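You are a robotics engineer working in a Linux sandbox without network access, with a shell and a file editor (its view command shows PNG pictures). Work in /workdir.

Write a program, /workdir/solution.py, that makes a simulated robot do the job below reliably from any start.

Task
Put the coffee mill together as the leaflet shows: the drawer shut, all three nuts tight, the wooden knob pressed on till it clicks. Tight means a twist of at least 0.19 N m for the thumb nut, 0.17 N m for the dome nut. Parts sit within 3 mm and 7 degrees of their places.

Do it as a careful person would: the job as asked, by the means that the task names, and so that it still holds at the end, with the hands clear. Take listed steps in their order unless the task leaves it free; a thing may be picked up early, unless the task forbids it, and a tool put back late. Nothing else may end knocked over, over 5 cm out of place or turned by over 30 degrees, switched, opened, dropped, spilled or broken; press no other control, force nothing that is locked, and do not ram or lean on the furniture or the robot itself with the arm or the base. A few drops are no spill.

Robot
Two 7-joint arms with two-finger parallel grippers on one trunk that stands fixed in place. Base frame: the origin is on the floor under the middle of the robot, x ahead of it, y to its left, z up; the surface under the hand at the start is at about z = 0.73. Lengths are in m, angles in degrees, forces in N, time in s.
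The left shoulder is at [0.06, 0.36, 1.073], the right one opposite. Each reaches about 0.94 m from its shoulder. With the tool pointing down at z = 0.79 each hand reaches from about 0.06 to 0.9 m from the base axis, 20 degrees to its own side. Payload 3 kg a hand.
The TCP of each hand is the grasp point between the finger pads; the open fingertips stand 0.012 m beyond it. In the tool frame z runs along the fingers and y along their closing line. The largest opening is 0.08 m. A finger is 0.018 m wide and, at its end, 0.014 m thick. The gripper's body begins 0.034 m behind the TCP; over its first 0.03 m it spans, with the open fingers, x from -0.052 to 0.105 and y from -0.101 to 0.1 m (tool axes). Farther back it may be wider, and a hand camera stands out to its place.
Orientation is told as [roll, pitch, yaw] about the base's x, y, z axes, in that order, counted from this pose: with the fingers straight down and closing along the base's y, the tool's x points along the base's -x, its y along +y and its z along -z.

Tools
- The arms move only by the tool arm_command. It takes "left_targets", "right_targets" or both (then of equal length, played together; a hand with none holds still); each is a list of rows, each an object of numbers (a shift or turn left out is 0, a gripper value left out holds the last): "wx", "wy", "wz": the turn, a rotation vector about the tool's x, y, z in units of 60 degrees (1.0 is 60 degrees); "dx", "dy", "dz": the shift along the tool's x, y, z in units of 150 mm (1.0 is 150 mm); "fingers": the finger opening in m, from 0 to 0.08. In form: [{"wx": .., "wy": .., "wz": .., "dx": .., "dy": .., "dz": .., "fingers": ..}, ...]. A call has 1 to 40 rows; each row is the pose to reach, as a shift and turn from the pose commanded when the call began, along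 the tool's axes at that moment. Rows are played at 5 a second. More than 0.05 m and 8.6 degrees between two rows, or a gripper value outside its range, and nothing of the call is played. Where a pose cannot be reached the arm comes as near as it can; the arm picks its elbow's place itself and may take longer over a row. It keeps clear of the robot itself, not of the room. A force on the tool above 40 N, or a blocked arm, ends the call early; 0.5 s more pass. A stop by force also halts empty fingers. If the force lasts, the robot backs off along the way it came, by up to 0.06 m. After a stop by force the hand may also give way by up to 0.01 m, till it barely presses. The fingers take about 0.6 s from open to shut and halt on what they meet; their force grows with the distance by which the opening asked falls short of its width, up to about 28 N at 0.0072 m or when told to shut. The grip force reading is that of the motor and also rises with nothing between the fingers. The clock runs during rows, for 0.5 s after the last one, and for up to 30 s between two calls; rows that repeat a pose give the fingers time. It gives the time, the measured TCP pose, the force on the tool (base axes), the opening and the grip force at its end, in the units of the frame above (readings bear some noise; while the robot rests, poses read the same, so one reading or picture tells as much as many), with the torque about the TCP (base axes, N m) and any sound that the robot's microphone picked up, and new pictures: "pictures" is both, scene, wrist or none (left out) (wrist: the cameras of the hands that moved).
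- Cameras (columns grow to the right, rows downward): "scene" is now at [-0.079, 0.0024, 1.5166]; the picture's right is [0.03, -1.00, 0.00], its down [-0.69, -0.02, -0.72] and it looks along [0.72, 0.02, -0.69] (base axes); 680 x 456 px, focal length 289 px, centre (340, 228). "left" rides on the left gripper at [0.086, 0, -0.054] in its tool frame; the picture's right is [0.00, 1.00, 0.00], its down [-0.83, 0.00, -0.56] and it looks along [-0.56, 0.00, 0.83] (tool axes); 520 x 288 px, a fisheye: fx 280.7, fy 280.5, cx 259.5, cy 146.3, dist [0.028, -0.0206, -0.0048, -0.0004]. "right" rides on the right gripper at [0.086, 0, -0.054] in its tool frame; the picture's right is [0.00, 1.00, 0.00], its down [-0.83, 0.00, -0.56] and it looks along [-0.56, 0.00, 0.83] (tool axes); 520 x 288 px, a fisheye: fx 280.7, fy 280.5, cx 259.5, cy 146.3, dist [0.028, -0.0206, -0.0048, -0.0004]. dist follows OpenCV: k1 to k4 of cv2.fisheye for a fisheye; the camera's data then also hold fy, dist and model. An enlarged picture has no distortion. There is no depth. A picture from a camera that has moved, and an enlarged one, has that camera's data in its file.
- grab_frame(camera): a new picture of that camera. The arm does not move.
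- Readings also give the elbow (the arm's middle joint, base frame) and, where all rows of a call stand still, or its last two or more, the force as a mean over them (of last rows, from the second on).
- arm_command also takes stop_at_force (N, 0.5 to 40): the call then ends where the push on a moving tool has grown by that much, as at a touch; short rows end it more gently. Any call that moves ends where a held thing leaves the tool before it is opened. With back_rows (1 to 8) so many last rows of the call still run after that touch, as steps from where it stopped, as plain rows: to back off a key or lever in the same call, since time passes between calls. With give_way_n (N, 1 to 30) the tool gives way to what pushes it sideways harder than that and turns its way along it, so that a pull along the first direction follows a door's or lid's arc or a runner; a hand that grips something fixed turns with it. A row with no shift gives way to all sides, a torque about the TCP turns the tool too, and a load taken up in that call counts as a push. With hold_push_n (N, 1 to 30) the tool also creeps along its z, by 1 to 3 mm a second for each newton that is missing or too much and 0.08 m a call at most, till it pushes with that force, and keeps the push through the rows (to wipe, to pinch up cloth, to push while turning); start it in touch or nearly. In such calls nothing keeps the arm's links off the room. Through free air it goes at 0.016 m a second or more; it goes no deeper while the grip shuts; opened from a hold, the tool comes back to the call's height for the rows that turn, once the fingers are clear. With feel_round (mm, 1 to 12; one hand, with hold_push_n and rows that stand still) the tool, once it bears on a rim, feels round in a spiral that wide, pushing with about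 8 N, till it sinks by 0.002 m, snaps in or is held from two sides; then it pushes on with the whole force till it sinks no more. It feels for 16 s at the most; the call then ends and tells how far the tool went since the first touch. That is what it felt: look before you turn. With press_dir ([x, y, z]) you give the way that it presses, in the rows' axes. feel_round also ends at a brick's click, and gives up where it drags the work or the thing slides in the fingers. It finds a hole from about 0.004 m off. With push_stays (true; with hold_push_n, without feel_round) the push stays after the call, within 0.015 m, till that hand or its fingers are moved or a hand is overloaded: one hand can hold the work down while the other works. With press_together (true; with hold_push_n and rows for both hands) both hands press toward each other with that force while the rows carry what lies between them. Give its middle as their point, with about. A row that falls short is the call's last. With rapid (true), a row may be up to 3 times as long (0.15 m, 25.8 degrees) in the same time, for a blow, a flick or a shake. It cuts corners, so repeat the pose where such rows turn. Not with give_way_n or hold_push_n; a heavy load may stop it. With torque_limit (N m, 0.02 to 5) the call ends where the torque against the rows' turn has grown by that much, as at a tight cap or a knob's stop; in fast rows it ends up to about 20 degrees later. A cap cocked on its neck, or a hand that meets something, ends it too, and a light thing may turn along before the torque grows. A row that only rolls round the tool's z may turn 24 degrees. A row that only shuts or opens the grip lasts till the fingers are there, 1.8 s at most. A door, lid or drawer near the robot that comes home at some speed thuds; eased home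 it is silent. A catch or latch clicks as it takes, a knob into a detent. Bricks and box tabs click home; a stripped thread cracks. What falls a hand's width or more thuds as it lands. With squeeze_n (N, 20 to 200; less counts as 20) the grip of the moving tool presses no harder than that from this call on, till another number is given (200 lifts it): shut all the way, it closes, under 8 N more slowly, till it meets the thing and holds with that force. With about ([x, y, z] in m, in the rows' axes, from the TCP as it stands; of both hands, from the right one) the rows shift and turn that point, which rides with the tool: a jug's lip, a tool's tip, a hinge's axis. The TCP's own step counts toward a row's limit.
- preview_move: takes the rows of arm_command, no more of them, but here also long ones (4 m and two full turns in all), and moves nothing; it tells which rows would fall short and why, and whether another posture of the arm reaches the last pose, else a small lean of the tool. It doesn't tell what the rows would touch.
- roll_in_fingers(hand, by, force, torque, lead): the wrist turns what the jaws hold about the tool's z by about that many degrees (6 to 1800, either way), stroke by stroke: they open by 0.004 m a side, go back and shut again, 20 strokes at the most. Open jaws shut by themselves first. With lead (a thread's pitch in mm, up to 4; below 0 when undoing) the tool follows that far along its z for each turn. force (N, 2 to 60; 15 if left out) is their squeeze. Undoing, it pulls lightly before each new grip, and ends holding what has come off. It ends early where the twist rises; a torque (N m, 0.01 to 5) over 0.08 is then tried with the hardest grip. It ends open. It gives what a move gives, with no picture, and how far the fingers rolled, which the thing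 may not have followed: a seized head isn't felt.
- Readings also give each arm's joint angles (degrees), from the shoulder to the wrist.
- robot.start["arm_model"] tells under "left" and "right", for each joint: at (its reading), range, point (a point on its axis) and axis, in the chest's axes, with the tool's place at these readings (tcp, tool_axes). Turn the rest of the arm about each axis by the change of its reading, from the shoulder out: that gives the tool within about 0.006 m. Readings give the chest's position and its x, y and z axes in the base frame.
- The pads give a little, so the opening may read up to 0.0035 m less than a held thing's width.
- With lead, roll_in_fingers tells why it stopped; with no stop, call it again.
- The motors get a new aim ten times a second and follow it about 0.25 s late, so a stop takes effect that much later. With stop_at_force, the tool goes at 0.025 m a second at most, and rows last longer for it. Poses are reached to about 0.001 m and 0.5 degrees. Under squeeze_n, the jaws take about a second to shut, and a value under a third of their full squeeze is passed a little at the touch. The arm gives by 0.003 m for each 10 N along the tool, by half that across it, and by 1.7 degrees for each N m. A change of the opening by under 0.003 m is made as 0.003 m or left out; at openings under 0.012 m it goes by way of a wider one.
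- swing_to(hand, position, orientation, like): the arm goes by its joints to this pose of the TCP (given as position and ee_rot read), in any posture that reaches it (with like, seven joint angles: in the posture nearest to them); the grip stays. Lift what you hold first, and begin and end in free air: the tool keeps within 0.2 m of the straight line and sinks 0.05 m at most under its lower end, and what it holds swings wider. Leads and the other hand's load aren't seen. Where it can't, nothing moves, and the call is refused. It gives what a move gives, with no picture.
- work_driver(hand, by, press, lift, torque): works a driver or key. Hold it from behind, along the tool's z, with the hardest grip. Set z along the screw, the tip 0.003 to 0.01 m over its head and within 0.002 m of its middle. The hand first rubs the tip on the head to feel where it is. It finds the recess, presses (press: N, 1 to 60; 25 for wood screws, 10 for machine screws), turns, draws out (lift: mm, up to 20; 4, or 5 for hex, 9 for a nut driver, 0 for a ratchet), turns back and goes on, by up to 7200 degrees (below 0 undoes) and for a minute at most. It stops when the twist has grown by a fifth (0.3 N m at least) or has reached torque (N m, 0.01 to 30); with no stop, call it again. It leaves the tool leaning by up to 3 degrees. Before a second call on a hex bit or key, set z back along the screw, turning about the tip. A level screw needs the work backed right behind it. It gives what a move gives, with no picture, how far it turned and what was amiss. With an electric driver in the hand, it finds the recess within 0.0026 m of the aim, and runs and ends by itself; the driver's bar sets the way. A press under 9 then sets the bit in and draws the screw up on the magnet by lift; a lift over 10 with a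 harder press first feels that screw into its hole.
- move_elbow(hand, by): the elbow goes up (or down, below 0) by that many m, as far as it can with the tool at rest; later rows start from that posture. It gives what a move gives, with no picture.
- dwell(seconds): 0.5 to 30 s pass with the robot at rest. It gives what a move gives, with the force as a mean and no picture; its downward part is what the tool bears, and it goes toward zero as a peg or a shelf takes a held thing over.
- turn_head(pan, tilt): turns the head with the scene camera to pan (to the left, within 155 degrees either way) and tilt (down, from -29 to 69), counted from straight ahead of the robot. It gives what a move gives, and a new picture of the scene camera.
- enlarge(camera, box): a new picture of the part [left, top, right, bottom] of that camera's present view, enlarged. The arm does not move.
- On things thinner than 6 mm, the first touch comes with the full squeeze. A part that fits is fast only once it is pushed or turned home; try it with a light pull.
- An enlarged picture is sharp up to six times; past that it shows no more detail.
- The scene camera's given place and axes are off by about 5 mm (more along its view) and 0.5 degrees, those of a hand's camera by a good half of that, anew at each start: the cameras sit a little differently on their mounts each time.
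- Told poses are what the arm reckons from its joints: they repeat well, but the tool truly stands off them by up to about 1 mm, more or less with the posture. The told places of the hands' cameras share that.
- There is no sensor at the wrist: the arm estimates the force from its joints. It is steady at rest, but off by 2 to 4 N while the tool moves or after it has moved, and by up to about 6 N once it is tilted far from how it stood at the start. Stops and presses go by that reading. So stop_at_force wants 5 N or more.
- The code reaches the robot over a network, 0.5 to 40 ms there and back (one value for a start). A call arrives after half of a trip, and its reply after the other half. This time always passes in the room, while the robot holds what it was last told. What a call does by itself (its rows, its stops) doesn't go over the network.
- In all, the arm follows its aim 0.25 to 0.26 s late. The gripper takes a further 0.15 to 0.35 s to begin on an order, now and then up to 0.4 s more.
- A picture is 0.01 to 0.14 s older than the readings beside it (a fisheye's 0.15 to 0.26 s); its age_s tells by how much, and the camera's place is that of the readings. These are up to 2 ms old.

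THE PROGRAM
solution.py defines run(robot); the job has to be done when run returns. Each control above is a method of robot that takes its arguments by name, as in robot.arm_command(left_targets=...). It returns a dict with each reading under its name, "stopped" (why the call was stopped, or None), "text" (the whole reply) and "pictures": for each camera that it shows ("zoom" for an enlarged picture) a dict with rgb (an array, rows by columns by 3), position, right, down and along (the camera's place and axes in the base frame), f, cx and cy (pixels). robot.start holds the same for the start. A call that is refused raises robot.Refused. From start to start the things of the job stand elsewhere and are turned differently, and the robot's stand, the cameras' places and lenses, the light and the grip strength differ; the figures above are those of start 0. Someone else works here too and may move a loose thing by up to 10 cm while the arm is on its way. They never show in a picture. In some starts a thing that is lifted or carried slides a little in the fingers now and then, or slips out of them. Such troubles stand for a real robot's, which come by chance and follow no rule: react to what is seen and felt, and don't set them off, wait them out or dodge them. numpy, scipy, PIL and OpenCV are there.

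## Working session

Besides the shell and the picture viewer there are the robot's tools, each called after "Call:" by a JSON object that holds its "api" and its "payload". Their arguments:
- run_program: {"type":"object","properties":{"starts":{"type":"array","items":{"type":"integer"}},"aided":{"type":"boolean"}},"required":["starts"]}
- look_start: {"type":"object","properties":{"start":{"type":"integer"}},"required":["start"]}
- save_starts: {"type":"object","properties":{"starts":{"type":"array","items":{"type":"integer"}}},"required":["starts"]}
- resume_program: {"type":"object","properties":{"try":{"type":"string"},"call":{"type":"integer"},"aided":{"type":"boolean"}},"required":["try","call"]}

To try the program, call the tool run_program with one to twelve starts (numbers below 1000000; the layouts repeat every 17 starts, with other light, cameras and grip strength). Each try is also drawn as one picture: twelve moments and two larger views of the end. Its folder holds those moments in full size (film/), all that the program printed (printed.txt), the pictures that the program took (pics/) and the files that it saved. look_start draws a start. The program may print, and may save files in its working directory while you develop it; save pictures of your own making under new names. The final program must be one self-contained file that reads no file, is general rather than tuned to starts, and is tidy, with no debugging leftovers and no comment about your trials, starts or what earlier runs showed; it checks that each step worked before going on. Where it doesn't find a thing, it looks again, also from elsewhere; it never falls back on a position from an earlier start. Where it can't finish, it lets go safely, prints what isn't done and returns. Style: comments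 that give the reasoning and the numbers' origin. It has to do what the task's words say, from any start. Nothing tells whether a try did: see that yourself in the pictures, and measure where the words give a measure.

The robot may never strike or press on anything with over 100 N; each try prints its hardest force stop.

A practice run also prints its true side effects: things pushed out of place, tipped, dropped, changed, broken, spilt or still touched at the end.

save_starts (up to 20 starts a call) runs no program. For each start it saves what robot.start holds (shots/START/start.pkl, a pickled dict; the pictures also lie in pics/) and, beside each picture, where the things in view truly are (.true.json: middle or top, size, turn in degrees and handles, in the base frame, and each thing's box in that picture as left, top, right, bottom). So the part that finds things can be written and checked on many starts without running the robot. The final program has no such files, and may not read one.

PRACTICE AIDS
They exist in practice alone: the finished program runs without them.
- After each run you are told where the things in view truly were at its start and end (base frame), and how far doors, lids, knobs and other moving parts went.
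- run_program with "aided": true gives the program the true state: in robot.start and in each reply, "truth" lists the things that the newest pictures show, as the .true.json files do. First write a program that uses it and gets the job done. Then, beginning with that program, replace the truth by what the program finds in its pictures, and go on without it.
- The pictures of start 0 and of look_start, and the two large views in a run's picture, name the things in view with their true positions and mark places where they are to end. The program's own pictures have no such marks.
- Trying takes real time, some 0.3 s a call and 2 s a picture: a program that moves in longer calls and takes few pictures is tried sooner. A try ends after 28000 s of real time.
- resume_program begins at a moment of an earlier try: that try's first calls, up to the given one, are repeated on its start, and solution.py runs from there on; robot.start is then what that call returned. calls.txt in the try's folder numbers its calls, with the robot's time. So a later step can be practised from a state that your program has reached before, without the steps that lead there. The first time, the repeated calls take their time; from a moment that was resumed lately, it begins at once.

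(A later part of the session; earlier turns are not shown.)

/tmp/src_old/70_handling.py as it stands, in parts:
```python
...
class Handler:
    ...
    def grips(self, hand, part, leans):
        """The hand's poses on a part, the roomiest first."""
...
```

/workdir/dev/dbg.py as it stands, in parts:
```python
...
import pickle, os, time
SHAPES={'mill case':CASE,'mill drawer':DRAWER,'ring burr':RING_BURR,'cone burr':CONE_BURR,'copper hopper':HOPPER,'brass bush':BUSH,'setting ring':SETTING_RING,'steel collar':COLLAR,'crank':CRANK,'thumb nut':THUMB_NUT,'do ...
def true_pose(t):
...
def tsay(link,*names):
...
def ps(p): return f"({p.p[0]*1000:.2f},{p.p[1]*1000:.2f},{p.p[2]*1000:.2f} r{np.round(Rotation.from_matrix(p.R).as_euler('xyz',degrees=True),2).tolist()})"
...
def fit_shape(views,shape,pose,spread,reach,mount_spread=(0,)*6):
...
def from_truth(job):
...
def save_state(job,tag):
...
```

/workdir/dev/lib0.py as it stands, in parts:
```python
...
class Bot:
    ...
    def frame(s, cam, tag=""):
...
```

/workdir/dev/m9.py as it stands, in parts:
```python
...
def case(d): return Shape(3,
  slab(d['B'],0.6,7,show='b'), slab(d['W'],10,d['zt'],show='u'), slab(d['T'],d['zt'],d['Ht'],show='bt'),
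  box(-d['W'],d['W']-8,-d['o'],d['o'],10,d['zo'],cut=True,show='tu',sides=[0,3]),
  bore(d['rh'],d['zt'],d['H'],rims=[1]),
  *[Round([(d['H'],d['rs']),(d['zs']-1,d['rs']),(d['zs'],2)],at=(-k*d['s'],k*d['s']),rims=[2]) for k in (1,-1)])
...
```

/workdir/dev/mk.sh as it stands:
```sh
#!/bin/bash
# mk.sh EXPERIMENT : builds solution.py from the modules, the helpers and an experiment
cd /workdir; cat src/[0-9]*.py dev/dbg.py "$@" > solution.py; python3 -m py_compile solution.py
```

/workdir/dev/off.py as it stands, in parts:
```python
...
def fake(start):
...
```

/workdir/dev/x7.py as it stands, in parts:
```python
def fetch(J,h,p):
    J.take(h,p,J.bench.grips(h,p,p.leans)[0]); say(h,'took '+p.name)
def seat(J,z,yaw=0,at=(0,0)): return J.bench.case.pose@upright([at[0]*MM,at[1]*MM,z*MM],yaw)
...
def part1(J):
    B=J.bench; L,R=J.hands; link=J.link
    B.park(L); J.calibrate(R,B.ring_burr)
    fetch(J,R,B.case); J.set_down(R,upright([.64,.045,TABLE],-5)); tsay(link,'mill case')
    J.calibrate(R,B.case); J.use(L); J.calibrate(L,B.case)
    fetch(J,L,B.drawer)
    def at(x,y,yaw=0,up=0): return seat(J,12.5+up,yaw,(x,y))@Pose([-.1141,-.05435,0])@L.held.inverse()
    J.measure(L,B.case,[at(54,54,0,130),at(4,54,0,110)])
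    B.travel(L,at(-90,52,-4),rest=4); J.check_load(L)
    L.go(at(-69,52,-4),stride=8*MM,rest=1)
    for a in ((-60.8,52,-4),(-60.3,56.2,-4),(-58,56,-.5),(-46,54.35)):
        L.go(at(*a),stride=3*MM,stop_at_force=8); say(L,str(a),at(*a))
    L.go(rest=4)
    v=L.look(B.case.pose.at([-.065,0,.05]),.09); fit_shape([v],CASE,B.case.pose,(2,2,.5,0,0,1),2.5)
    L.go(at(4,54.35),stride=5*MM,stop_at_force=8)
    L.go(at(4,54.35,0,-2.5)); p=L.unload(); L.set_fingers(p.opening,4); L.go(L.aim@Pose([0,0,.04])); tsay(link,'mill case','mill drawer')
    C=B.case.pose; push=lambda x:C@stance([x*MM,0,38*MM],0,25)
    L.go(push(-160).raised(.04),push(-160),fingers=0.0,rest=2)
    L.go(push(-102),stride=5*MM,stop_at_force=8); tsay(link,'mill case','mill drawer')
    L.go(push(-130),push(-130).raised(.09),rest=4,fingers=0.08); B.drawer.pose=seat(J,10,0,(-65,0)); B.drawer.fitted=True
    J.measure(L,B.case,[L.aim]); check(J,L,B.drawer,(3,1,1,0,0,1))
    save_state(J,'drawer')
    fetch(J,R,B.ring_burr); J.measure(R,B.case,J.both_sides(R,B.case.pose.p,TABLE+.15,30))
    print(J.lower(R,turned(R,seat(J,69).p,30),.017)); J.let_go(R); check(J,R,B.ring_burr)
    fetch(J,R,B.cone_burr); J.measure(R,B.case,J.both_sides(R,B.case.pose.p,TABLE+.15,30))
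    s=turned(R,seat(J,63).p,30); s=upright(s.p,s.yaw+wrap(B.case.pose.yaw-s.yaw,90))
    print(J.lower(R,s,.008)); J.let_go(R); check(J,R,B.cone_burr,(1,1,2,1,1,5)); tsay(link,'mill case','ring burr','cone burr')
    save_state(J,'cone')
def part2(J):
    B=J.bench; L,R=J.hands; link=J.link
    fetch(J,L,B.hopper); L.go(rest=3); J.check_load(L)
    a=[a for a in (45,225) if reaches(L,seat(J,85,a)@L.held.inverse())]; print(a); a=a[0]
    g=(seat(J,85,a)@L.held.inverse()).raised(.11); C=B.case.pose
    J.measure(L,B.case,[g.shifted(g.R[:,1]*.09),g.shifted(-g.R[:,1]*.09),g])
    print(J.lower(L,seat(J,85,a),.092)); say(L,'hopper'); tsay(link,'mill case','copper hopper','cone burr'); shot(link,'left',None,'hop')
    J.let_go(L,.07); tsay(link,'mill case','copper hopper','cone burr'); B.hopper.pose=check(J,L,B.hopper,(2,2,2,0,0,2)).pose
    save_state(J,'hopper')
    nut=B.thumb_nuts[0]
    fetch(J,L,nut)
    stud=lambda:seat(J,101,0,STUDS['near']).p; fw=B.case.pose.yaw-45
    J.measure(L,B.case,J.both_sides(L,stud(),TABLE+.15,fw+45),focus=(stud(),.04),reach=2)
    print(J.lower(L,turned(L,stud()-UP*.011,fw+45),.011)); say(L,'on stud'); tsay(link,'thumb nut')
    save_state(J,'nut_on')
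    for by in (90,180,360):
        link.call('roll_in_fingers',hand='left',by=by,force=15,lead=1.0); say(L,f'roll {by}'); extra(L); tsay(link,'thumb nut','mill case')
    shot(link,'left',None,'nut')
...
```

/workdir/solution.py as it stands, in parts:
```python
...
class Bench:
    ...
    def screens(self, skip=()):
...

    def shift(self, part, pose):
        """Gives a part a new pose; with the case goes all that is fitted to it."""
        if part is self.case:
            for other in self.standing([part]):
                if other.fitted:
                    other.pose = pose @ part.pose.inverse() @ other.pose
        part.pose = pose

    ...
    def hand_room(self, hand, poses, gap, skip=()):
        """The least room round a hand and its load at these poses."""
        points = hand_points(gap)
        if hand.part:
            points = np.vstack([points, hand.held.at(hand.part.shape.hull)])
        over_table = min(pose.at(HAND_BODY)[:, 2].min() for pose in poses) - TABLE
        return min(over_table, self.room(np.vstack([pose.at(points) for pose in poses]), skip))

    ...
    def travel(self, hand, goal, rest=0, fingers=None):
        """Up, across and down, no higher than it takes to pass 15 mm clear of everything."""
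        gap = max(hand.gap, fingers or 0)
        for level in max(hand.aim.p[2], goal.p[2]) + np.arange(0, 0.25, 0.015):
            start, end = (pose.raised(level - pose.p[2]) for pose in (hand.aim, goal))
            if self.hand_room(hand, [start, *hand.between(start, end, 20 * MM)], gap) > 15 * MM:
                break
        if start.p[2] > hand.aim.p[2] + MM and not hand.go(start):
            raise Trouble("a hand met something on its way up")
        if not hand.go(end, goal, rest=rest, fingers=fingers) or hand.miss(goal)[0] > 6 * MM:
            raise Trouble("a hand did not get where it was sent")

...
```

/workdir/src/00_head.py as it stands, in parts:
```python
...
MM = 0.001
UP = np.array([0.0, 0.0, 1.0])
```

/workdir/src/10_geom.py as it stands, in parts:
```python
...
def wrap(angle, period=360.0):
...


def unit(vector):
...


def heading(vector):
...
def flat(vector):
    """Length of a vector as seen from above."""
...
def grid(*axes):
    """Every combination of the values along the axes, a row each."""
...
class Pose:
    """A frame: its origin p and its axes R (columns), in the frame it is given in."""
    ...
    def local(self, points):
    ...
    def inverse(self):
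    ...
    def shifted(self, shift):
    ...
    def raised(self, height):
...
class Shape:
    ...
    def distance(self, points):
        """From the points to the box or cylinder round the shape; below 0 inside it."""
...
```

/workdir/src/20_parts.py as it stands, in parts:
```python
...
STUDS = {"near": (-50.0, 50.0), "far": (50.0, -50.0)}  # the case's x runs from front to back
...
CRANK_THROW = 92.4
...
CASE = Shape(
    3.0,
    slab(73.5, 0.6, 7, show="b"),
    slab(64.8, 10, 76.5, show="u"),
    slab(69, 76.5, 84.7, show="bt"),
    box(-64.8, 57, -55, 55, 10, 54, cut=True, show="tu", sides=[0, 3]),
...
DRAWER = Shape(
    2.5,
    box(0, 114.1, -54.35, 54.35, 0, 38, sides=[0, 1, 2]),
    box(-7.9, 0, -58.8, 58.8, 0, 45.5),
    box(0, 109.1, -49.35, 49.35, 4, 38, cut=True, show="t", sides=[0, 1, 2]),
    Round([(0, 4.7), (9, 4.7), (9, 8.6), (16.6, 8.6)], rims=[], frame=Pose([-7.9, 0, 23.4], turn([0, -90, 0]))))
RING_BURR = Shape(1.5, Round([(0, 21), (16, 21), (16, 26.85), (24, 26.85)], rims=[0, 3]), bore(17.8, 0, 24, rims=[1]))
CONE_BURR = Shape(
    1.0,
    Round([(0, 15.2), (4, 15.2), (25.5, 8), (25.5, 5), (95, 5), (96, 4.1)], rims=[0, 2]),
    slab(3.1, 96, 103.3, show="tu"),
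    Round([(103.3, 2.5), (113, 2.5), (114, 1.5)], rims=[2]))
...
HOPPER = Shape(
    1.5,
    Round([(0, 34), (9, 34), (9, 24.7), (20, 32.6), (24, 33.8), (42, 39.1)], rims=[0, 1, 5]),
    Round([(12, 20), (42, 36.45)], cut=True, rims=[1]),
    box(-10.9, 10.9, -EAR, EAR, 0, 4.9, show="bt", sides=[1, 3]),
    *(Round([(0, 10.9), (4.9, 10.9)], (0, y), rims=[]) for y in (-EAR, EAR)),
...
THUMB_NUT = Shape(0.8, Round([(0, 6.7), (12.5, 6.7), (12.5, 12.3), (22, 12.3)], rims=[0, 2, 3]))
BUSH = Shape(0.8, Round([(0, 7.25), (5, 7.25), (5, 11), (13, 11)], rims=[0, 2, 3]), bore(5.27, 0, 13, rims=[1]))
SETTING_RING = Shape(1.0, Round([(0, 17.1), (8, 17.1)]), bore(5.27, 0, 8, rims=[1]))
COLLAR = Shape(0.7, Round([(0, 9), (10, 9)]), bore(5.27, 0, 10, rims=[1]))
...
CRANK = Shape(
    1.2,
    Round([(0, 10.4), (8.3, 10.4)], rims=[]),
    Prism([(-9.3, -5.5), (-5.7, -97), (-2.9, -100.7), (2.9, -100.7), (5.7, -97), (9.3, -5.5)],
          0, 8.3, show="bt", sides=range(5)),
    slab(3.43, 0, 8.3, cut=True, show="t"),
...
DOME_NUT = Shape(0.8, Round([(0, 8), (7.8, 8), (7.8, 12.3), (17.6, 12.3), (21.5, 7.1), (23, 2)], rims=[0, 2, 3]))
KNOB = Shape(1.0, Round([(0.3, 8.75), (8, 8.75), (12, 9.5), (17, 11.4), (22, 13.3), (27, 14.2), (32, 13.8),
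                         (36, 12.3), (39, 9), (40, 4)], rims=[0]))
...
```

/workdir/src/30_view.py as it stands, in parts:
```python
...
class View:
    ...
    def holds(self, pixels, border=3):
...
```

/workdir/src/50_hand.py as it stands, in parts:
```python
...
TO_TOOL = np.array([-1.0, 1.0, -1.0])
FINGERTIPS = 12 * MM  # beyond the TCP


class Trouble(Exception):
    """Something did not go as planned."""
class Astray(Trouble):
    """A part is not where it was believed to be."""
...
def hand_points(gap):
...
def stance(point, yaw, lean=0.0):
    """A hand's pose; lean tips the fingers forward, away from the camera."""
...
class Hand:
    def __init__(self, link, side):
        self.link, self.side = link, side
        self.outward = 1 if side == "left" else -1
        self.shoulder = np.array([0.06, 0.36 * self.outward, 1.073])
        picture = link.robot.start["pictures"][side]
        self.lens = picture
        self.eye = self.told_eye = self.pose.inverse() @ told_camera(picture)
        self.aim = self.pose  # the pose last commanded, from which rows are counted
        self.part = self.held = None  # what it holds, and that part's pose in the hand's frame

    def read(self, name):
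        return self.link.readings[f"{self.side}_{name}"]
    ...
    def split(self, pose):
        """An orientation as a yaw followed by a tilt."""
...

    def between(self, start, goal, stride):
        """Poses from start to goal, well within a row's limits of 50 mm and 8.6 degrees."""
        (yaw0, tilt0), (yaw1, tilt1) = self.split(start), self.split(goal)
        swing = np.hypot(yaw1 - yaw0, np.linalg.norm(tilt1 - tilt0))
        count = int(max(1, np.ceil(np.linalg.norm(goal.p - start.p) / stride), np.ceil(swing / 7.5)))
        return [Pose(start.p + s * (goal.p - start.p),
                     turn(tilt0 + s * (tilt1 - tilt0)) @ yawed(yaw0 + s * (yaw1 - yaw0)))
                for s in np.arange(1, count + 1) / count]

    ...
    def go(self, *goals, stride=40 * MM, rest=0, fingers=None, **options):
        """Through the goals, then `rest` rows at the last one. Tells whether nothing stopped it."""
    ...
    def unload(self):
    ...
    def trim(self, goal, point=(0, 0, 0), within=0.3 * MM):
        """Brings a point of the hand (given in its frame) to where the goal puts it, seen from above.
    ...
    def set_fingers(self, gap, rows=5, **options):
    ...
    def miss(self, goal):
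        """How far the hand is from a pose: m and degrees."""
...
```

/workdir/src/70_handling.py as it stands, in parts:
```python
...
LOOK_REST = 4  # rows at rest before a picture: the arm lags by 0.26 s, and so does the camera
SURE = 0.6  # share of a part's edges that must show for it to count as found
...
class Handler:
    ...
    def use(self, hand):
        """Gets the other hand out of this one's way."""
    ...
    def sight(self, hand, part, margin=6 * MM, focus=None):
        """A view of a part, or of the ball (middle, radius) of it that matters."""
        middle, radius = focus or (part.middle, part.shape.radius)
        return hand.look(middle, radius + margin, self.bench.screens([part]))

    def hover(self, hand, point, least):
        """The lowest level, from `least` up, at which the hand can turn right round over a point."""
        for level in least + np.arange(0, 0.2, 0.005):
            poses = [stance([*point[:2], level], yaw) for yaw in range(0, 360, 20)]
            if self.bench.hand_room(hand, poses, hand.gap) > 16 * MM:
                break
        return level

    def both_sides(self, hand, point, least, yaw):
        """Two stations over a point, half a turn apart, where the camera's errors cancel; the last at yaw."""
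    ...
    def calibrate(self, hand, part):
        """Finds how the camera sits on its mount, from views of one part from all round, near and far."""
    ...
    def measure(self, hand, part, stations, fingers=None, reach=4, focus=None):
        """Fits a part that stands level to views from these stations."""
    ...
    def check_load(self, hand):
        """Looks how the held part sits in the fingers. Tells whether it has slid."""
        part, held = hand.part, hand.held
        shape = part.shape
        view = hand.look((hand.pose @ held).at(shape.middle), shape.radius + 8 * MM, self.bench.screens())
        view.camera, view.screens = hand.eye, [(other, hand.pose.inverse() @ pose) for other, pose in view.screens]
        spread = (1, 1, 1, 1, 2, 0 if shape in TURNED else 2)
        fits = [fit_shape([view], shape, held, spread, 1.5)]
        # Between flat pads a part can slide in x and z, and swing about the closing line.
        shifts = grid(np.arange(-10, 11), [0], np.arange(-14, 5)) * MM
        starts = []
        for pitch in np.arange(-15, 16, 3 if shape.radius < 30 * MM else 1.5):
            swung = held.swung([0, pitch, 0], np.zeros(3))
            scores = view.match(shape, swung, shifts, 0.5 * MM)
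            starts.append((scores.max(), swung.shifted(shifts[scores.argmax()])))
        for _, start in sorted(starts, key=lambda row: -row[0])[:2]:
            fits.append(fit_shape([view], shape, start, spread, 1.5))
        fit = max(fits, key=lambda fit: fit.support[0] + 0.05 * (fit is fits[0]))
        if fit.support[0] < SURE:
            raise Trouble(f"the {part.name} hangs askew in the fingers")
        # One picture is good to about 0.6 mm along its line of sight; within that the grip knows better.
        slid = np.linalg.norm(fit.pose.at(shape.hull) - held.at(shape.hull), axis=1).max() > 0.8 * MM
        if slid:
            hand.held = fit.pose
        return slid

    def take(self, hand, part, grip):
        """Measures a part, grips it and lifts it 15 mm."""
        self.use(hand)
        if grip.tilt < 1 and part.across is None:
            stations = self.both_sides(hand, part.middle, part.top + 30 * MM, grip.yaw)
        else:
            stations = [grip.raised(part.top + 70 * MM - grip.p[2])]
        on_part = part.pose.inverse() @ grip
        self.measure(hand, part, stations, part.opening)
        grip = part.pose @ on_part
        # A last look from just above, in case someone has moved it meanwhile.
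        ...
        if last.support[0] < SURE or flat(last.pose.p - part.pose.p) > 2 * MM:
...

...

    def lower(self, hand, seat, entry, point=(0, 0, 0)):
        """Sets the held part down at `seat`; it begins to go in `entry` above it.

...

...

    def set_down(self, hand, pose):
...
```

```bash
cd /workdir; python3 - <<'E'
p='src/50_hand.py'; s=open(p).read()
s=s.replace('''    def between(self''','''    def wrist(self, pose):
        """The middle of the wrist: 207 mm up the tool, and 88 mm off it toward the shoulder (see arm_model)."""
        way = pose.local(self.shoulder) * [1, 1, 0]
        return pose.at(0.207 * UP + 0.088 * unit(way))

    def reaches(self, pose, stretch=STRETCH):
        wrist = self.wrist(pose)
        # The wall at the table's right end stops the forearm if the wrist goes past y = -0.45.
        return (np.linalg.norm(wrist - self.shoulder) < stretch and wrist[1] > -0.45
                and abs(self.split(pose)[0] + 70 * self.outward) <= 150)

    def between(self''')
s=s.replace('''FINGERTIPS = 12 * MM  # beyond the TCP
''','''# From shoulder to wrist the arm is 0.719 m long; it moves finely only short of that.
STRETCH, FULL_STRETCH = 0.695, 0.712
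''')
s=s.replace("        self.part = self.held = None  # what it holds, and that part's pose in the hand's frame\n","        self.part = self.held = None  # what it holds, and that part's pose in the hand's frame\n        self.opening = 0.08  # at which it lets go\n")
open(p,'w').write(s)
E
cat > src/60_bench.py <<'E'


# ------------------------------------------------------------------ the bench

TABLE = 0.73
TABLE_FRONT = 0.53  # x of its edge
FAR_LEANS = (0, 15, -20, -35, -46)  # for merely moving a part; at -46 the arm reaches farthest


class Hold:
    """A way to take a part: the TCP's place in its frame, its width there and how much wider the jaws open (mm).

    across: the hand's yaws in the part's frame (None if any will do).
    """

    def __init__(self, point, width, spare=16, across=None):
        self.point, self.across = np.array(point) * MM, across
        self.width, self.opening = width * MM, (width + spare) * MM


class Grip:
    """A hand's pose on a hold, in the part's frame."""

    def __init__(self, hand, hold, pose):
        self.hand, self.hold, self.pose = hand, hold, pose


class Part:
    """holds: the first serves to fit it, with the hand at one of the leans; the others only to move it."""

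    def __init__(self, name, shape, *holds, leans=(0,)):
        self.name, self.shape, self.holds, self.leans = name, shape, holds, leans
        self.pose = None
        self.held = self.fitted = False

    @property
    def middle(self):
        return self.pose.at(self.shape.middle)

    @property
    def top(self):
        return float(self.pose.at(self.shape.hull)[:, 2].max())


def room(points, things):
    """The least distance from the points to a thing (shape, pose); 0.1 m if it is more."""
    low, high, least = points.min(axis=0), points.max(axis=0), 0.1
    for shape, pose in things:
        middle = pose.at(shape.middle)
        if np.linalg.norm(middle - np.clip(middle, low, high)) < shape.radius + least:
            least = min(least, float(shape.distance(pose.local(points)).min()))
    return least


def apart(shape, pose, things):
    """The least distance between a shape and the things."""
    return min([room(pose.at(shape.hull), things)] + [room(at.at(other.hull), [(shape, pose)]) for other, at in things])


def hand_room(hand, poses, points, things):
    """The least room round these points of a hand, and round its forearm, at these poses."""
    wrists = np.array([hand.wrist(pose) for pose in poses])
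    forearm = np.vstack([wrists + along * unit(hand.shoulder - wrists) for along in (0, 0.06, 0.12, 0.18)])
    return min(room(np.vstack([pose.at(points) for pose in poses]), things), room(forearm, things) - 0.06)


def find_grips(hand, part, pose, things, fitting=True):
    """The grips that a hand has on a part at this pose, the best first: to fit it, or just to move it."""
    found = []
    for hold in part.holds[:1] if fitting else part.holds:
        radial = heading(pose.p - hand.shoulder)
        yaws = radial + np.arange(0, 360, 15) if hold.across is None else pose.yaw + np.array(hold.across)
        points = hand_points(hold.opening)
        for lean, yaw in grid(part.leans if fitting else FAR_LEANS, yaws):
            grip = stance(pose.at(hold.point), yaw, lean)
            # Leaning, a corner of the fingertip hangs lower than its end did.
            grip = grip.raised(max(0, TABLE + 1.5 * MM - grip.at(hand_points(0))[:, 2].min()))
            if not hand.reaches(grip) and not fitting:  # the last 6 mm are won with the fingertips
                grip = grip @ Pose(6 * MM * UP * (hold.width > 0.02))
            if hand.reaches(grip, STRETCH if fitting else FULL_STRETCH):
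                free = hand_room(hand, [grip, grip.raised(30 * MM)], points, things)
                strain = abs(wrap(yaw + 25 * hand.outward)) * 0.02 + abs(lean) * 0.1 + 8 * (not hand.reaches(grip))
                if free > 5 * MM:
                    found.append((strain - min(free / MM, 15), Grip(hand, hold, pose.inverse() @ grip)))
    return [grip for _, grip in sorted(found, key=lambda row: row[0])]


class Bench:
    """Where the parts are, and the ways between them."""

    def __init__(self):
        # The fingertips end 12 mm under the TCP: 1.5 mm over the table, or 1 mm over a shoulder.
        # The case is taken between its bore and its right side, the drawer by its left wall.
        self.case = Part("case", CASE, Hold((0, -44.5, 89), 49, 11, [0]))
        self.drawer = Part("drawer", DRAWER, Hold((28, 51.85, 36), 5, across=[0]), leans=(15,))
        self.ring_burr = Part("ring burr", RING_BURR, Hold((0, 0, 29.5), 53.7))
        self.cone_burr = Part("cone burr", CONE_BURR, Hold((0, 0, 88), 10))
        # The spindle comes up 42 mm over the hopper's grip: only a leaning palm lets it pass.
        self.hopper = Part("hopper", HOPPER, Hold((0, 0, 50), 30.4, 6, [0, 180]), leans=(-36,))
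        self.thumb_nuts = [Part("thumb nut", THUMB_NUT, Hold((0, 0, 23), 24.8)) for _ in STUDS]
        self.bush = Part("brass bush", BUSH, Hold((0, 0, 19), 22))
        self.setting_ring = Part("setting ring", SETTING_RING, Hold((0, 0, 13.5), 34))
        self.collar = Part("steel collar", COLLAR, Hold((0, 0, 13.5), 18))
        self.crank = Part("crank", CRANK, Hold((0, -22, 13.5), 17.6, across=[90, 270]), Hold((0, -CRANK_THROW, 25), 7.8))
        self.dome_nut = Part("dome nut", DOME_NUT, Hold((0, 0, 19), 24.4))
        self.knob = Part("wooden knob", KNOB, Hold((0, 0, 30), 28.2))
        self.parts = [self.case, self.drawer, self.ring_burr, self.cone_burr, self.hopper, *self.thumb_nuts,
                      self.bush, self.setting_ring, self.collar, self.crank, self.dome_nut, self.knob]
        self.site = None  # where the case is to stand

    def standing(self, *skip):
        return [part for part in self.parts if part.pose and not part.held and part not in skip]

    def things(self, *skip):
        return [(part.shape, part.pose) for part in self.standing(*skip)]

    def shift(self, part, pose):
        """Gives a part a new pose; with the case goes all that is fitted to it."""
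        if part is self.case:
            for other in self.standing(part):
                if other.fitted:
                    other.pose = pose @ part.pose.inverse() @ other.pose
        part.pose = pose

    def free_round(self, hand, poses, gap):
        """The least room round a hand and its load at these poses."""
        points = hand_points(gap)
        if hand.part:
            points = np.vstack([points, hand.held.at(hand.part.shape.hull)])
        return hand_room(hand, poses, points, self.things())

    def travel(self, hand, goal, rest=0, fingers=None):
        """Up, across and down, no higher than it takes to pass 15 mm clear of everything."""
        gap = max(hand.gap, fingers or 0)
        for level in max(hand.aim.p[2], goal.p[2]) + np.arange(0, 0.25, 0.015):
            start, end = (pose.raised(level - pose.p[2]) for pose in (hand.aim, goal))
            if self.free_round(hand, [start, *hand.between(start, end, 20 * MM)], gap) > 15 * MM:
                break
        if start.p[2] > hand.aim.p[2] + MM and not hand.go(start):
            raise Trouble("a hand met something on its way up")
        if not hand.go(end, goal, rest=rest, fingers=fingers) or hand.miss(goal)[0] > 6 * MM:
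            raise Trouble("a hand did not get where it was sent")

    def park(self, hand):
        home = stance([0.48, 0.33 * hand.outward, 1.0], 0)
        if hand.miss(home)[0] > 0.01:
            self.travel(hand, home)

    # The case stands at the limit of both arms' reach, so it is first brought to a site near
    # the table's front edge, square to the robot; the drawer then comes in from over that edge.

    def in_the_way(self, part, site, hands):
        """Whether a part has to be moved before the mill grows at the site."""
        if apart(part.shape, part.pose, [(CASE, site), (DRAWER, site.shifted([-0.19, 0, 0]))]) < 12 * MM:
            return True
        things = self.things(part, self.case) + self.mill_at(site, part)
        return not any(find_grips(hand, part, part.pose, things, fitting) for fitting in (True, False) for hand in hands)

    def mill_at(self, site, part):
        """The bulk of the mill by the time that a part's turn comes."""
        later = self.parts.index(part) > self.parts.index(self.cone_burr)
        return [(CASE, site)] + [(CONE_BURR, site.raised(0.063))] * later

    def choose_site(self, hands):
        """Picks the site that asks for the fewest parts to be moved."""
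        costs = []
        for x, y in grid(TABLE_FRONT + np.array([0.1, 0.12, 0.14]), np.arange(-0.04, 0.101, 0.01)):
            site, cost = upright([x, y, TABLE]), 3 * abs(y - 0.03) + 3 * abs(x - 0.65)
            for part in self.standing(self.case):
                if flat(part.middle - site.p) < 0.24:
                    things = self.things(part, self.case) + self.mill_at(site, part)
                    cost += (self.in_the_way(part, site, hands)
                             or not any(find_grips(hand, part, part.pose, things) for hand in hands))
            costs.append((cost, site))
        self.site = min(costs, key=lambda row: row[0])[1]

    def free_spot(self, part, grip, takers):
        """The nearest place where this grip can set a part down, and one of the takers take it to fit it."""
        others = self.things(part)
        mill = [] if self.case.fitted else self.mill_at(self.site, self.knob)
        things = others + mill
        spots = grid(np.arange(0.57, 0.82, 0.02), np.arange(-0.38, 0.381, 0.02), [TABLE])
        # A long part is set square to the robot, which is how its holds are easiest to reach.
        yaws = part.pose.yaw + np.array([0, 40, -40]) if part.shape.round else [0.0]
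        for spot in sorted(spots, key=lambda spot: flat(spot - part.pose.p)):
            for pose in (upright(spot, yaw) for yaw in yaws):
                held = pose @ grip.pose
                if (pose.at(part.shape.hull)[:, 0].min() > TABLE_FRONT + 0.025 and grip.hand.reaches(held)
                        and apart(part.shape, pose, things) > 35 * MM
                        and hand_room(grip.hand, [held, held.raised(0.03)], hand_points(grip.hold.opening), others) > 0.01
                        and any(len(find_grips(hand, part, pose, things)) > 3 * part.shape.round for hand in takers)):
                    return pose
        return None
E
python3 - <<'E'
p='/workdir/src/70_handling.py'; s=open(p).read()
s=s.replace("self.bench.screens([part])","self.bench.things(part)").replace("self.bench.screens()","self.bench.things()").replace("self.bench.hand_room(hand, poses, hand.gap)","self.bench.free_round(hand, poses, hand.gap)")
a=s.index('    def take(self'); b=s.index('    def lower(self')
s=s[:a]+'''    def take(self, part, grip):
        """Measures a part, grips it and lifts it 15 mm."""
        hand, hold = grip.hand, grip.hold
        self.use(hand)
        goal = part.pose @ grip.pose
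        if goal.tilt < 1 and part.shape.round:
            stations = self.both_sides(hand, part.middle, part.top + 30 * MM, goal.yaw)
        else:
            stations = [goal.raised(part.top + 70 * MM - goal.p[2])]
        self.measure(hand, part, stations, hold.opening)
        goal = part.pose @ grip.pose
        # A last look from just above, in case someone has moved it meanwhile.
        self.bench.travel(hand, goal.raised(part.top + 20 * MM - goal.p[2]), rest=LOOK_REST)
        last = fit_shape([self.sight(hand, part)], part.shape, part.pose, (2, 2, 1, 0, 0, 0), 2)
        if last.support[0] < SURE or flat(last.pose.p - part.pose.p) > 2 * MM:
            raise Astray(part)
        if hand.go(goal, stride=5 * MM, stop_at_force=8):
            hand.trim(goal)
            hand.set_fingers(0.0, 6)
        if abs(hand.gap - hold.width) > 4 * MM:
            hand.set_fingers(hold.opening, 4)
            raise Astray(part)
        held = hand.pose.inverse() @ part.pose
        part.held, hand.part, hand.opening = True, part, hold.opening
        hand.held = held.shifted([0, -held.at(hold.point)[1], 0])  # the jaws draw it to their middle
        hand.go(goal.raised(15 * MM), stride=8 * MM)

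    def relay(self, part, takers):
        """Moves a part to a place where one of the takers can take it to fit it."""
        things = self.bench.things(part)
        for hand in sorted(self.hands, key=lambda hand: flat(part.middle - hand.shoulder)):
            for grip in find_grips(hand, part, part.pose, things, fitting=False)[:4]:
                spot = self.bench.free_spot(part, grip, takers)
                if spot:
                    self.take(part, grip)
                    return self.set_down(hand, spot)
        raise Trouble(f"no hand can get at the {part.name}")

    def fetch(self, part, hands):
        """Takes a part to fit it, with the nearest of these hands that can. Tells which."""
        for _ in range(3):
            for hand in sorted(hands, key=lambda hand: flat(part.middle - hand.shoulder)):
                for grip in find_grips(hand, part, part.pose, self.bench.things(part)):
                    self.take(part, grip)
                    return hand
            self.relay(part, hands)
        raise Trouble(f"the {part.name} cannot be brought within reach")

    def let_go(self, hand, rise=40 * MM):
        hand.unload()
        hand.set_fingers(hand.opening, 4)
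        hand.go(hand.aim.raised(rise), stride=15 * MM, rest=LOOK_REST)

'''+s[b:]
open(p,'w').write(s)
p='/workdir/dev/x7.py'; s=open(p).read()
s=s.replace("J.take(h,p,J.bench.grips(h,p,p.leans)[0]);","J.fetch(p,[h]);").replace("reaches(L,","L.reaches(").replace("p=L.unload(); L.set_fingers(p.opening,4)","L.unload(); L.set_fingers(L.opening,4)")
s=s.replace("    fetch(J,R,B.case); J.set_down(R,upright([.64,.045,TABLE],-5)); tsay(link,'mill case')\n","""    B.choose_site(J.hands); print('site',ps(B.site))
    for p in B.parts[1:]:
        if B.in_the_way(p,B.site,J.hands): print('in the way',p.name); J.relay(p,J.hands)
    J.take(B.case,find_grips(R,B.case,B.case.pose,B.things(B.case),False)[0]); J.set_down(R,B.site); B.case.fitted=True; tsay(link,'mill case')
""")
open(p,'w').write(s)
E
cat > /tmp/a.py <<'E'
exec(open('/workdir/dev/off.py').read())
for s in range(17):
    r=fake(s); J=Handler(r); from_truth(J); B=J.bench; L,R=J.hands
    t=time.time(); B.choose_site(J.hands); out=[]
    def relay(part,takers):
        things=B.things(part)
        for hand in sorted(J.hands, key=lambda hand: flat(part.middle - hand.shoulder)):
            for grip in find_grips(hand, part, part.pose, things, fitting=False)[:4]:
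                spot=B.free_spot(part,grip,takers)
                if spot:
                    g=part.pose@grip.pose; out.append(f"{part.name}:{hand.side[0]} lean {g.tilt:.0f} L{np.linalg.norm(hand.wrist(g)-hand.shoulder):.3f}->{spot.p[0]:.2f},{spot.p[1]:.2f}"); part.pose=spot; return
        out.append(part.name+' FAIL')
    for p in B.parts[1:]:
        if B.in_the_way(p,B.site,J.hands): relay(p,J.hands)
    g=find_grips(R,B.case,B.case.pose,B.things(B.case),False); out.append('CASE %s'%(g and round((B.case.pose@g[0].pose).tilt))); B.case.pose=B.site; B.case.fitted=True
    B.thumb_nuts.sort(key=lambda n:-n.pose.p[1])
    for p,z,hs in ((B.drawer,None,[L]),(B.ring_burr,69,J.hands),(B.cone_burr,63,J.hands),(B.hopper,85,J.hands),(B.thumb_nuts[0],None,[L]),(B.thumb_nuts[1],None,[R]),(B.bush,127,J.hands),(B.setting_ring,140,J.hands),(B.collar,148,J.hands),(B.crank,159,J.hands),(B.dome_nut,167,[R]),(B.knob,None,[R])):
        if not any(find_grips(h,p,p.pose,B.things(p)) for h in hs): relay(p,hs)
        p.pose=None if z is None else B.site@upright([0,0,z*MM],45*(p is B.hopper))
    print(s,np.round(B.site.p[:2],2),f'{time.time()-t:.0f}s',out)
E
python3 /tmp/a.py
```

```text
0 [0.65 0.03] 13s ['ring burr:r lean 0 L0.550->0.65,-0.36', 'wooden knob FAIL', 'CASE 0', 'thumb nut:l lean 0 L0.628->0.59,0.20', 'wooden knob:r lean 46 L0.712->0.81,-0.18']
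1 [0.65 0.01] 9s ['ring burr:r lean 0 L0.524->0.59,-0.24', 'CASE 0', 'thumb nut:l lean 0 L0.506->0.57,0.22', 'dome nut:r lean 46 L0.692->0.81,-0.36', 'wooden knob:r lean 15 L0.695->0.81,-0.28']
2 [0.65 0.07] 8s ['drawer FAIL', 'CASE 15', 'drawer FAIL', 'thumb nut:l lean 0 L0.475->0.57,0.22']
3 [0.65 0.02] 7s ['CASE 0', 'thumb nut:l lean 0 L0.483->0.57,0.22', 'wooden knob:r lean 35 L0.694->0.81,-0.18']
4 [0.65 0.03] 12s ['CASE 0', 'thumb nut:l lean 0 L0.489->0.57,0.22']
5 [0.65 0.03] 10s ['drawer:l lean 0 L0.510->0.77,0.36', 'CASE 0', 'thumb nut:l lean 0 L0.555->0.59,0.20', 'wooden knob:r lean 35 L0.687->0.81,-0.26']
6 [0.65 0.01] 10s ['brass bush:r lean 15 L0.522->0.57,-0.12', 'CASE 0', 'thumb nut:l lean 0 L0.671->0.61,0.18', 'crank:r lean 0 L0.684->0.69,-0.16']
7 [0.65 0.02] 9s ['CASE 0', 'thumb nut:l lean 0 L0.500->0.57,0.22', 'brass bush:r lean 15 L0.658->0.81,-0.18', 'dome nut:r lean 15 L0.676->0.81,-0.32', 'wooden knob:r lean 20 L0.694->0.81,-0.28']
8 [0.65 0.03] 6s ['CASE 0', 'thumb nut:l lean 0 L0.599->0.59,0.20', 'dome nut:r lean 15 L0.677->0.81,-0.34', 'wooden knob:r lean 35 L0.695->0.81,-0.20']
9 [0.65 0.03] 11s ['CASE 0', 'thumb nut:l lean 0 L0.627->0.59,0.20', 'wooden knob:r lean 20 L0.693->0.81,-0.18']
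10 [0.65 0.01] 9s ['CASE 15', 'thumb nut:l lean 0 L0.628->0.61,0.18']
11 [0.65 0.03] 11s ['drawer:l lean 0 L0.529->0.71,0.36', 'CASE 0', 'thumb nut:l lean 0 L0.599->0.59,0.20', 'dome nut:r lean 15 L0.690->0.81,-0.32', 'wooden knob:r lean 15 L0.672->0.81,-0.26']
12 [0.65 0.04] 17s ['drawer:r lean 15 L0.658->0.77,-0.38', 'CASE 0', 'drawer FAIL', 'thumb nut:l lean 0 L0.563->0.59,0.20', 'brass bush:r lean 15 L0.673->0.79,-0.12', 'crank:r lean 46 L0.688->0.73,-0.08']
13 [0.65 0.03] 13s ['CASE 0', 'thumb nut:l lean 0 L0.486->0.57,0.22', 'wooden knob:r lean 35 L0.692->0.81,-0.18']
14 [0.63 0.03] 15s ['drawer FAIL', 'CASE 0', 'drawer FAIL', 'thumb nut:l lean 0 L0.548->0.59,0.20', 'dome nut:r lean 15 L0.672->0.81,-0.34', 'wooden knob:r lean 20 L0.695->0.81,-0.18']
15 [0.65 0.02] 10s ['CASE 15', 'thumb nut:l lean 0 L0.475->0.57,0.22', 'wooden knob:r lean 35 L0.692->0.81,-0.20']
16 [0.65 0.03] 10s ['CASE 0', 'ring burr:r lean 35 L0.539->0.75,-0.10', 'thumb nut:l lean 0 L0.469->0.57,0.22', 'dome nut:r lean 15 L0.667->0.81,-0.32', 'wooden knob:r lean 15 L0.681->0.81,-0.26']
```

```bash
cd /workdir; python3 - <<'E'
p='src/60_bench.py'; s=open(p).read()
s=s.replace('''        things = self.things(part, self.case) + self.mill_at(site, part)
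        return not any(find_grips(hand, part, part.pose, things, fitting) for fitting in (True, False) for hand in hands)
''','''        things = self.things(part, self.case, self.drawer)
        now, then = (any(find_grips(hand, part, part.pose, things + mill, False) for hand in hands)
                     for mill in ([], self.mill_at(site, part)))
        return now and not then
''')
s=s.replace('''            for part in self.standing(self.case):
                if flat(part.middle - site.p) < 0.24:
                    things = self.things(part, self.case) + self.mill_at(site, part)
                    cost += (self.in_the_way(part, site, hands)
                             or not any(find_grips(hand, part, part.pose, things) for hand in hands))
''','''            for part in self.standing(self.case, self.drawer):
                if flat(part.middle - site.p) < 0.24:
                    things = self.things(part, self.case, self.drawer) + self.mill_at(site, part)
                    gap = apart(part.shape, part.pose, [(CASE, site)])
                    cost += gap < 12 * MM or not any(find_grips(hand, part, part.pose, things) for hand in hands)
                    cost += 5 * max(0, 0.06 - gap)
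''')
s=s.replace("np.arange(0.57, 0.82, 0.02)","np.arange(0.57, 0.78, 0.02)")
open(p,'w').write(s)
p='dev/x7.py'; s=open(p).read()
s=s.replace("for p in B.parts[1:]:","for p in B.parts[2:]:")
s=s.replace("    J.take(B.case,find_grips(R,B.case,B.case.pose,B.things(B.case),False)[0]); J.set_down","""    J.use(L); J.calibrate(L,B.drawer); fetch(J,L,B.drawer); B.travel(L,stance([.62,.33,.83],0,15)); J.use=lambda h:None
    J.take(B.case,find_grips(R,B.case,B.case.pose,B.things(B.case),False)[0]); del J.use; J.set_down""")
s=s.replace("""    J.calibrate(R,B.case); J.use(L); J.calibrate(L,B.case)
    fetch(J,L,B.drawer)
""","""    J.use(L)
""")
s=s.replace("    save_state(J,'drawer')\n","    J.use(R); J.calibrate(R,B.case)\n    save_state(J,'drawer')\n")
open(p,'w').write(s)
E
sed -i 's/for p in B.parts\[1:\]:/dr=B.drawer.pose\n    for p in B.parts[2:]:/; s/B.case.fitted=True$/B.case.fitted=True; B.drawer.pose=None/; s/(B.drawer,None,\[L\]),//; s/    g=find_grips(R,B.case/    out.append("DR %d"%len(find_grips(L,B.drawer,dr,B.things(B.drawer)))); g=find_grips(R,B.case/' /tmp/a.py; python3 /tmp/a.py; dev/mk.sh dev/x7.py
```

```text
0 [0.65 0.07] 8s ['DR 1', 'CASE 0', 'thumb nut:l lean 0 L0.628->0.57,0.22', 'wooden knob:r lean 46 L0.712->0.77,-0.18']
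1 [0.65 0.08] 6s ['DR 1', 'CASE 0', 'thumb nut:l lean 0 L0.506->0.57,0.22', 'dome nut:r lean 46 L0.692->0.77,-0.36', 'wooden knob:r lean 15 L0.695->0.77,-0.28']
2 [0.65 0.1 ] 8s ['DR 1', 'CASE 15', 'thumb nut:l lean 0 L0.475->0.59,-0.08']
3 [0.65 0.03] 6s ['DR 1', 'CASE 0', 'thumb nut:l lean 0 L0.483->0.57,0.22', 'wooden knob:r lean 35 L0.694->0.77,-0.20']
4 [0.65 0.03] 9s ['DR 1', 'CASE 0', 'thumb nut:l lean 0 L0.489->0.57,0.22']
5 [0.65 0.05] 8s ['DR 1', 'CASE 0', 'thumb nut:l lean 0 L0.555->0.59,0.20', 'wooden knob:r lean 35 L0.687->0.77,-0.26']
6 [0.65 0.08] 7s ['DR 1', 'CASE 0', 'thumb nut:l lean 15 L0.673->0.57,0.22', 'crank:r lean 0 L0.684->0.77,-0.08']
7 [0.65 0.03] 7s ['DR 1', 'CASE 0', 'thumb nut:l lean 0 L0.500->0.57,0.22', 'brass bush:r lean 15 L0.658->0.77,-0.16', 'dome nut:r lean 15 L0.676->0.77,-0.32', 'wooden knob:r lean 20 L0.694->0.77,-0.28']
8 [0.65 0.07] 6s ['DR 1', 'CASE 0', 'thumb nut:l lean 0 L0.599->0.57,0.22', 'dome nut:r lean 15 L0.677->0.77,-0.34', 'wooden knob:r lean 35 L0.695->0.77,-0.20']
9 [0.65 0.03] 8s ['DR 1', 'CASE 0', 'thumb nut:l lean 0 L0.627->0.59,0.20', 'wooden knob:r lean 20 L0.693->0.77,-0.18']
10 [0.65 0.03] 8s ['DR 1', 'CASE 15', 'thumb nut:l lean 0 L0.628->0.59,0.20']
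11 [0.65 0.03] 8s ['DR 1', 'CASE 0', 'thumb nut:l lean 0 L0.599->0.59,0.20', 'dome nut:r lean 15 L0.690->0.77,-0.32', 'wooden knob:r lean 15 L0.672->0.77,-0.26']
12 [0.65 0.05] 8s ['DR 1', 'CASE 0', 'thumb nut:l lean 0 L0.563->0.59,0.20', 'brass bush:r lean 15 L0.673->0.77,-0.12', 'crank:r lean 46 L0.688->0.73,-0.08']
13 [0.65 0.03] 8s ['DR 1', 'CASE 0', 'thumb nut:l lean 0 L0.486->0.57,0.22', 'wooden knob:r lean 35 L0.692->0.77,-0.22']
14 [0.63 0.05] 8s ['DR 1', 'CASE 0', 'thumb nut:l lean 0 L0.548->0.57,0.22', 'dome nut:r lean 15 L0.672->0.77,-0.34', 'wooden knob:r lean 20 L0.695->0.77,-0.14']
15 [0.65 0.04] 6s ['DR 1', 'CASE 15', 'thumb nut:l lean 0 L0.475->0.57,0.22', 'wooden knob:r lean 35 L0.692->0.77,-0.20']
16 [0.65 0.06] 5s ['DR 1', 'CASE 0', 'thumb nut:l lean 0 L0.469->0.57,0.22', 'dome nut:r lean 15 L0.667->0.77,-0.32', 'wooden knob:r lean 15 L0.681->0.77,-0.26']
```

Call:
{"api": "run_program", "payload": {"starts": [0], "aided": true}}

```text
start 0: the program ran to its end; ended at 218 s after 132 calls; force stops 0; side effects: none; picture: runs/018_start0/film.png
truly, at the start (base frame, m): mill case middle [0.783, -0.041, 0.78], turned -117.0 degrees; mill drawer middle [0.632, 0.194, 0.753], turned -83.0 degrees; ring burr middle [0.616, -0.068, 0.742], turned -84.0 degrees; cone burr middle [0.604, -0.199, 0.787], turned -89.0 degrees; copper hopper middle [0.818, 0.169, 0.753], turned -71.0 degrees; brass bush middle [0.634, -0.135, 0.736], turned -117.0 degrees; setting ring middle [0.693, -0.293, 0.734], turned -83.0 degrees; steel collar middle [0.605, -0.297, 0.735], turned -72.0 degrees; crank middle [0.747, -0.256, 0.743], turned -93.0 degrees; thumb nut middle [0.596, 0.309, 0.741], turned -80.0 degrees; thumb nut middle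 [0.763, 0.297, 0.741], turned -89.0 degrees; dome nut middle [0.779, -0.36, 0.741], turned -83.0 degrees; wooden knob middle [0.927, -0.17, 0.75], turned -80.0 degrees
truly, at the end (base frame, m): mill case middle [0.651, 0.07, 0.78], turned -90.0 degrees; mill drawer middle [0.63, 0.07, 0.763], turned -90.0 degrees; ring burr middle [0.651, 0.071, 0.811], turned -112.0 degrees; cone burr middle [0.604, -0.199, 0.787], turned -89.0 degrees; copper hopper middle [0.818, 0.169, 0.753], turned -71.0 degrees; brass bush middle [0.634, -0.135, 0.736], turned -117.0 degrees; setting ring middle [0.693, -0.293, 0.734], turned -83.0 degrees; steel collar middle [0.605, -0.297, 0.735], turned -72.0 degrees; crank middle [0.747, -0.256, 0.743], turned -93.0 degrees; thumb nut middle [0.596, 0.309, 0.741], turned -80.0 degrees; thumb nut middle [0.763, 0.297, 0.741], turned -89.0 degrees; dome nut middle [0.779, -0.36, 0.741], turned -83.0 degrees; wooden knob middle [0.927, -0.17, 0.75], turned -80.0 degrees; black lead middle [0.656, 0.534, 0.732]; black plug middle [0.778, 0.486, 0.736], turned -90.0 degrees
] yaw 0.0 tilt 0 [0.74, 0.786]
   T mill case [0.651, 0.07, 0.78] yaw 0.0 tilt 0 [0.73, 0.831]
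   T mill drawer [0.63, 0.07, 0.763] yaw 0.0 tilt 0 [0.74, 0.786]
  fit[11] case (652.34,69.70,729.64 r[0.0, 0.0, -0.87]) d[2.11, -0.04, -0.26] sup[0.8]
  fit[12] drawer (588.38,70.02,739.38 r[0.0, 0.0, -0.81]) d[1.04, -0.68, -0.26] sup[1.0]
   in case frame (-63.95,-0.66,9.74 r[0.0, 0.0, 0.06])
  fit[13] case (651.28,70.23,729.64 r[0.01, -0.02, -0.2]) d[-1.06, 0.53, 0.0] sup[0.83, 0.92, 0.93, 0.92, 0.9] mount (-0.30,0.00,-0.10 r[0.04, 0.01, 0.19])
== state drawer call 98 t 160.6
  fit[14] ring (615.81,-67.48,729.83 r[0.0, 0.0, 6.0]) d[-0.06, -0.01, -0.17] sup[0.99, 0.96]
  fit[15] ring (615.63,-67.62,730.08 r[0.0, 0.0, 6.0]) d[-0.18, -0.14, 0.25] sup[0.93]
took ring burr r t185 (615.90,-67.80,774.30 r[0.2, -0.1, 57.9]) F[-0.8, -1.4, -1.6] T[0.25, 0.0, 0.02] gap 0.053 28.0 
  fit[16] case (651.23,70.20,729.43 r[0.0, 0.0, -0.22]) d[-0.05, -0.02, -0.21] sup[0.8, 0.96]
  load[17] ring burr (0.04,-0.10,-29.57 r[-0.2, -0.1, -52.0]) seen d [-0.17, -0.14, 0.5] [0.21, -0.13, -0.0] [0.92, 0.92, 0.92]  gap 0.053
  STOP r t208 (650.80,70.90,828.00 r[0.0, -0.1, 30.2]) F[-2.2, -2.2, 2.2] T[0.38, -0.08, 0.15] gap 0.053 27.7 stopped in row 7 (right hand): the force on the tool changed by as much as was asked; the commanded pose now lies on the row's line, as far along as the tool got
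-4.170725458108038e-06
  fit[18] ring (650.87,70.51,799.21 r[-0.12, -0.16, -21.8]) d[-0.05, -0.34, 0.79] sup[0.99]
   in case frame (-0.36,0.31,69.78 r[-0.12, -0.16, -21.58])
  STOP r t218 (609.60,-160.60,874.20 r[-0.6, 0.0, -172.8]) F[-0.9, 0.3, 1.0] T[0.08, 0.03, -0.15] gap 0.026 0.1 stopped in row 23 (right hand): the arm was blocked (forearm on something outside); the commanded pose is now the measured one
^^^^^^^^^^^^^^^^^
  File "solution.py", line 1120, in fetch
    J.fetch(p,[h]); say(h,'took '+p.name)
    ~~~~~~~^^^^^^^
  File "solution.py", line 998, in fetch
    self.take(part, grip)
    ~~~~~~~~~^^^^^^^^^^^^
  File "solution.py", line 964, in take
    self.measure(hand, part, stations, hold.opening)
    ~~~~~~~~~~~~^^^^^^^^^^^^^^^^^^^^^^^^^^^^^^^^^^^^
  File "solution.py", line 921, in measure
    self.bench.travel(hand, station, rest=LOOK_REST, fingers=fingers)
    ~~~~~~~~~~~~~~~~~^^^^^^^^^^^^^^^^^^^^^^^^^^^^^^^^^^^^^^^^^^^^^^^^
  File "solution.py", line 809, in travel
    raise Trouble("a hand did not get where it was sent")
<run_path>.Trouble: a hand did not get where it was sent
```

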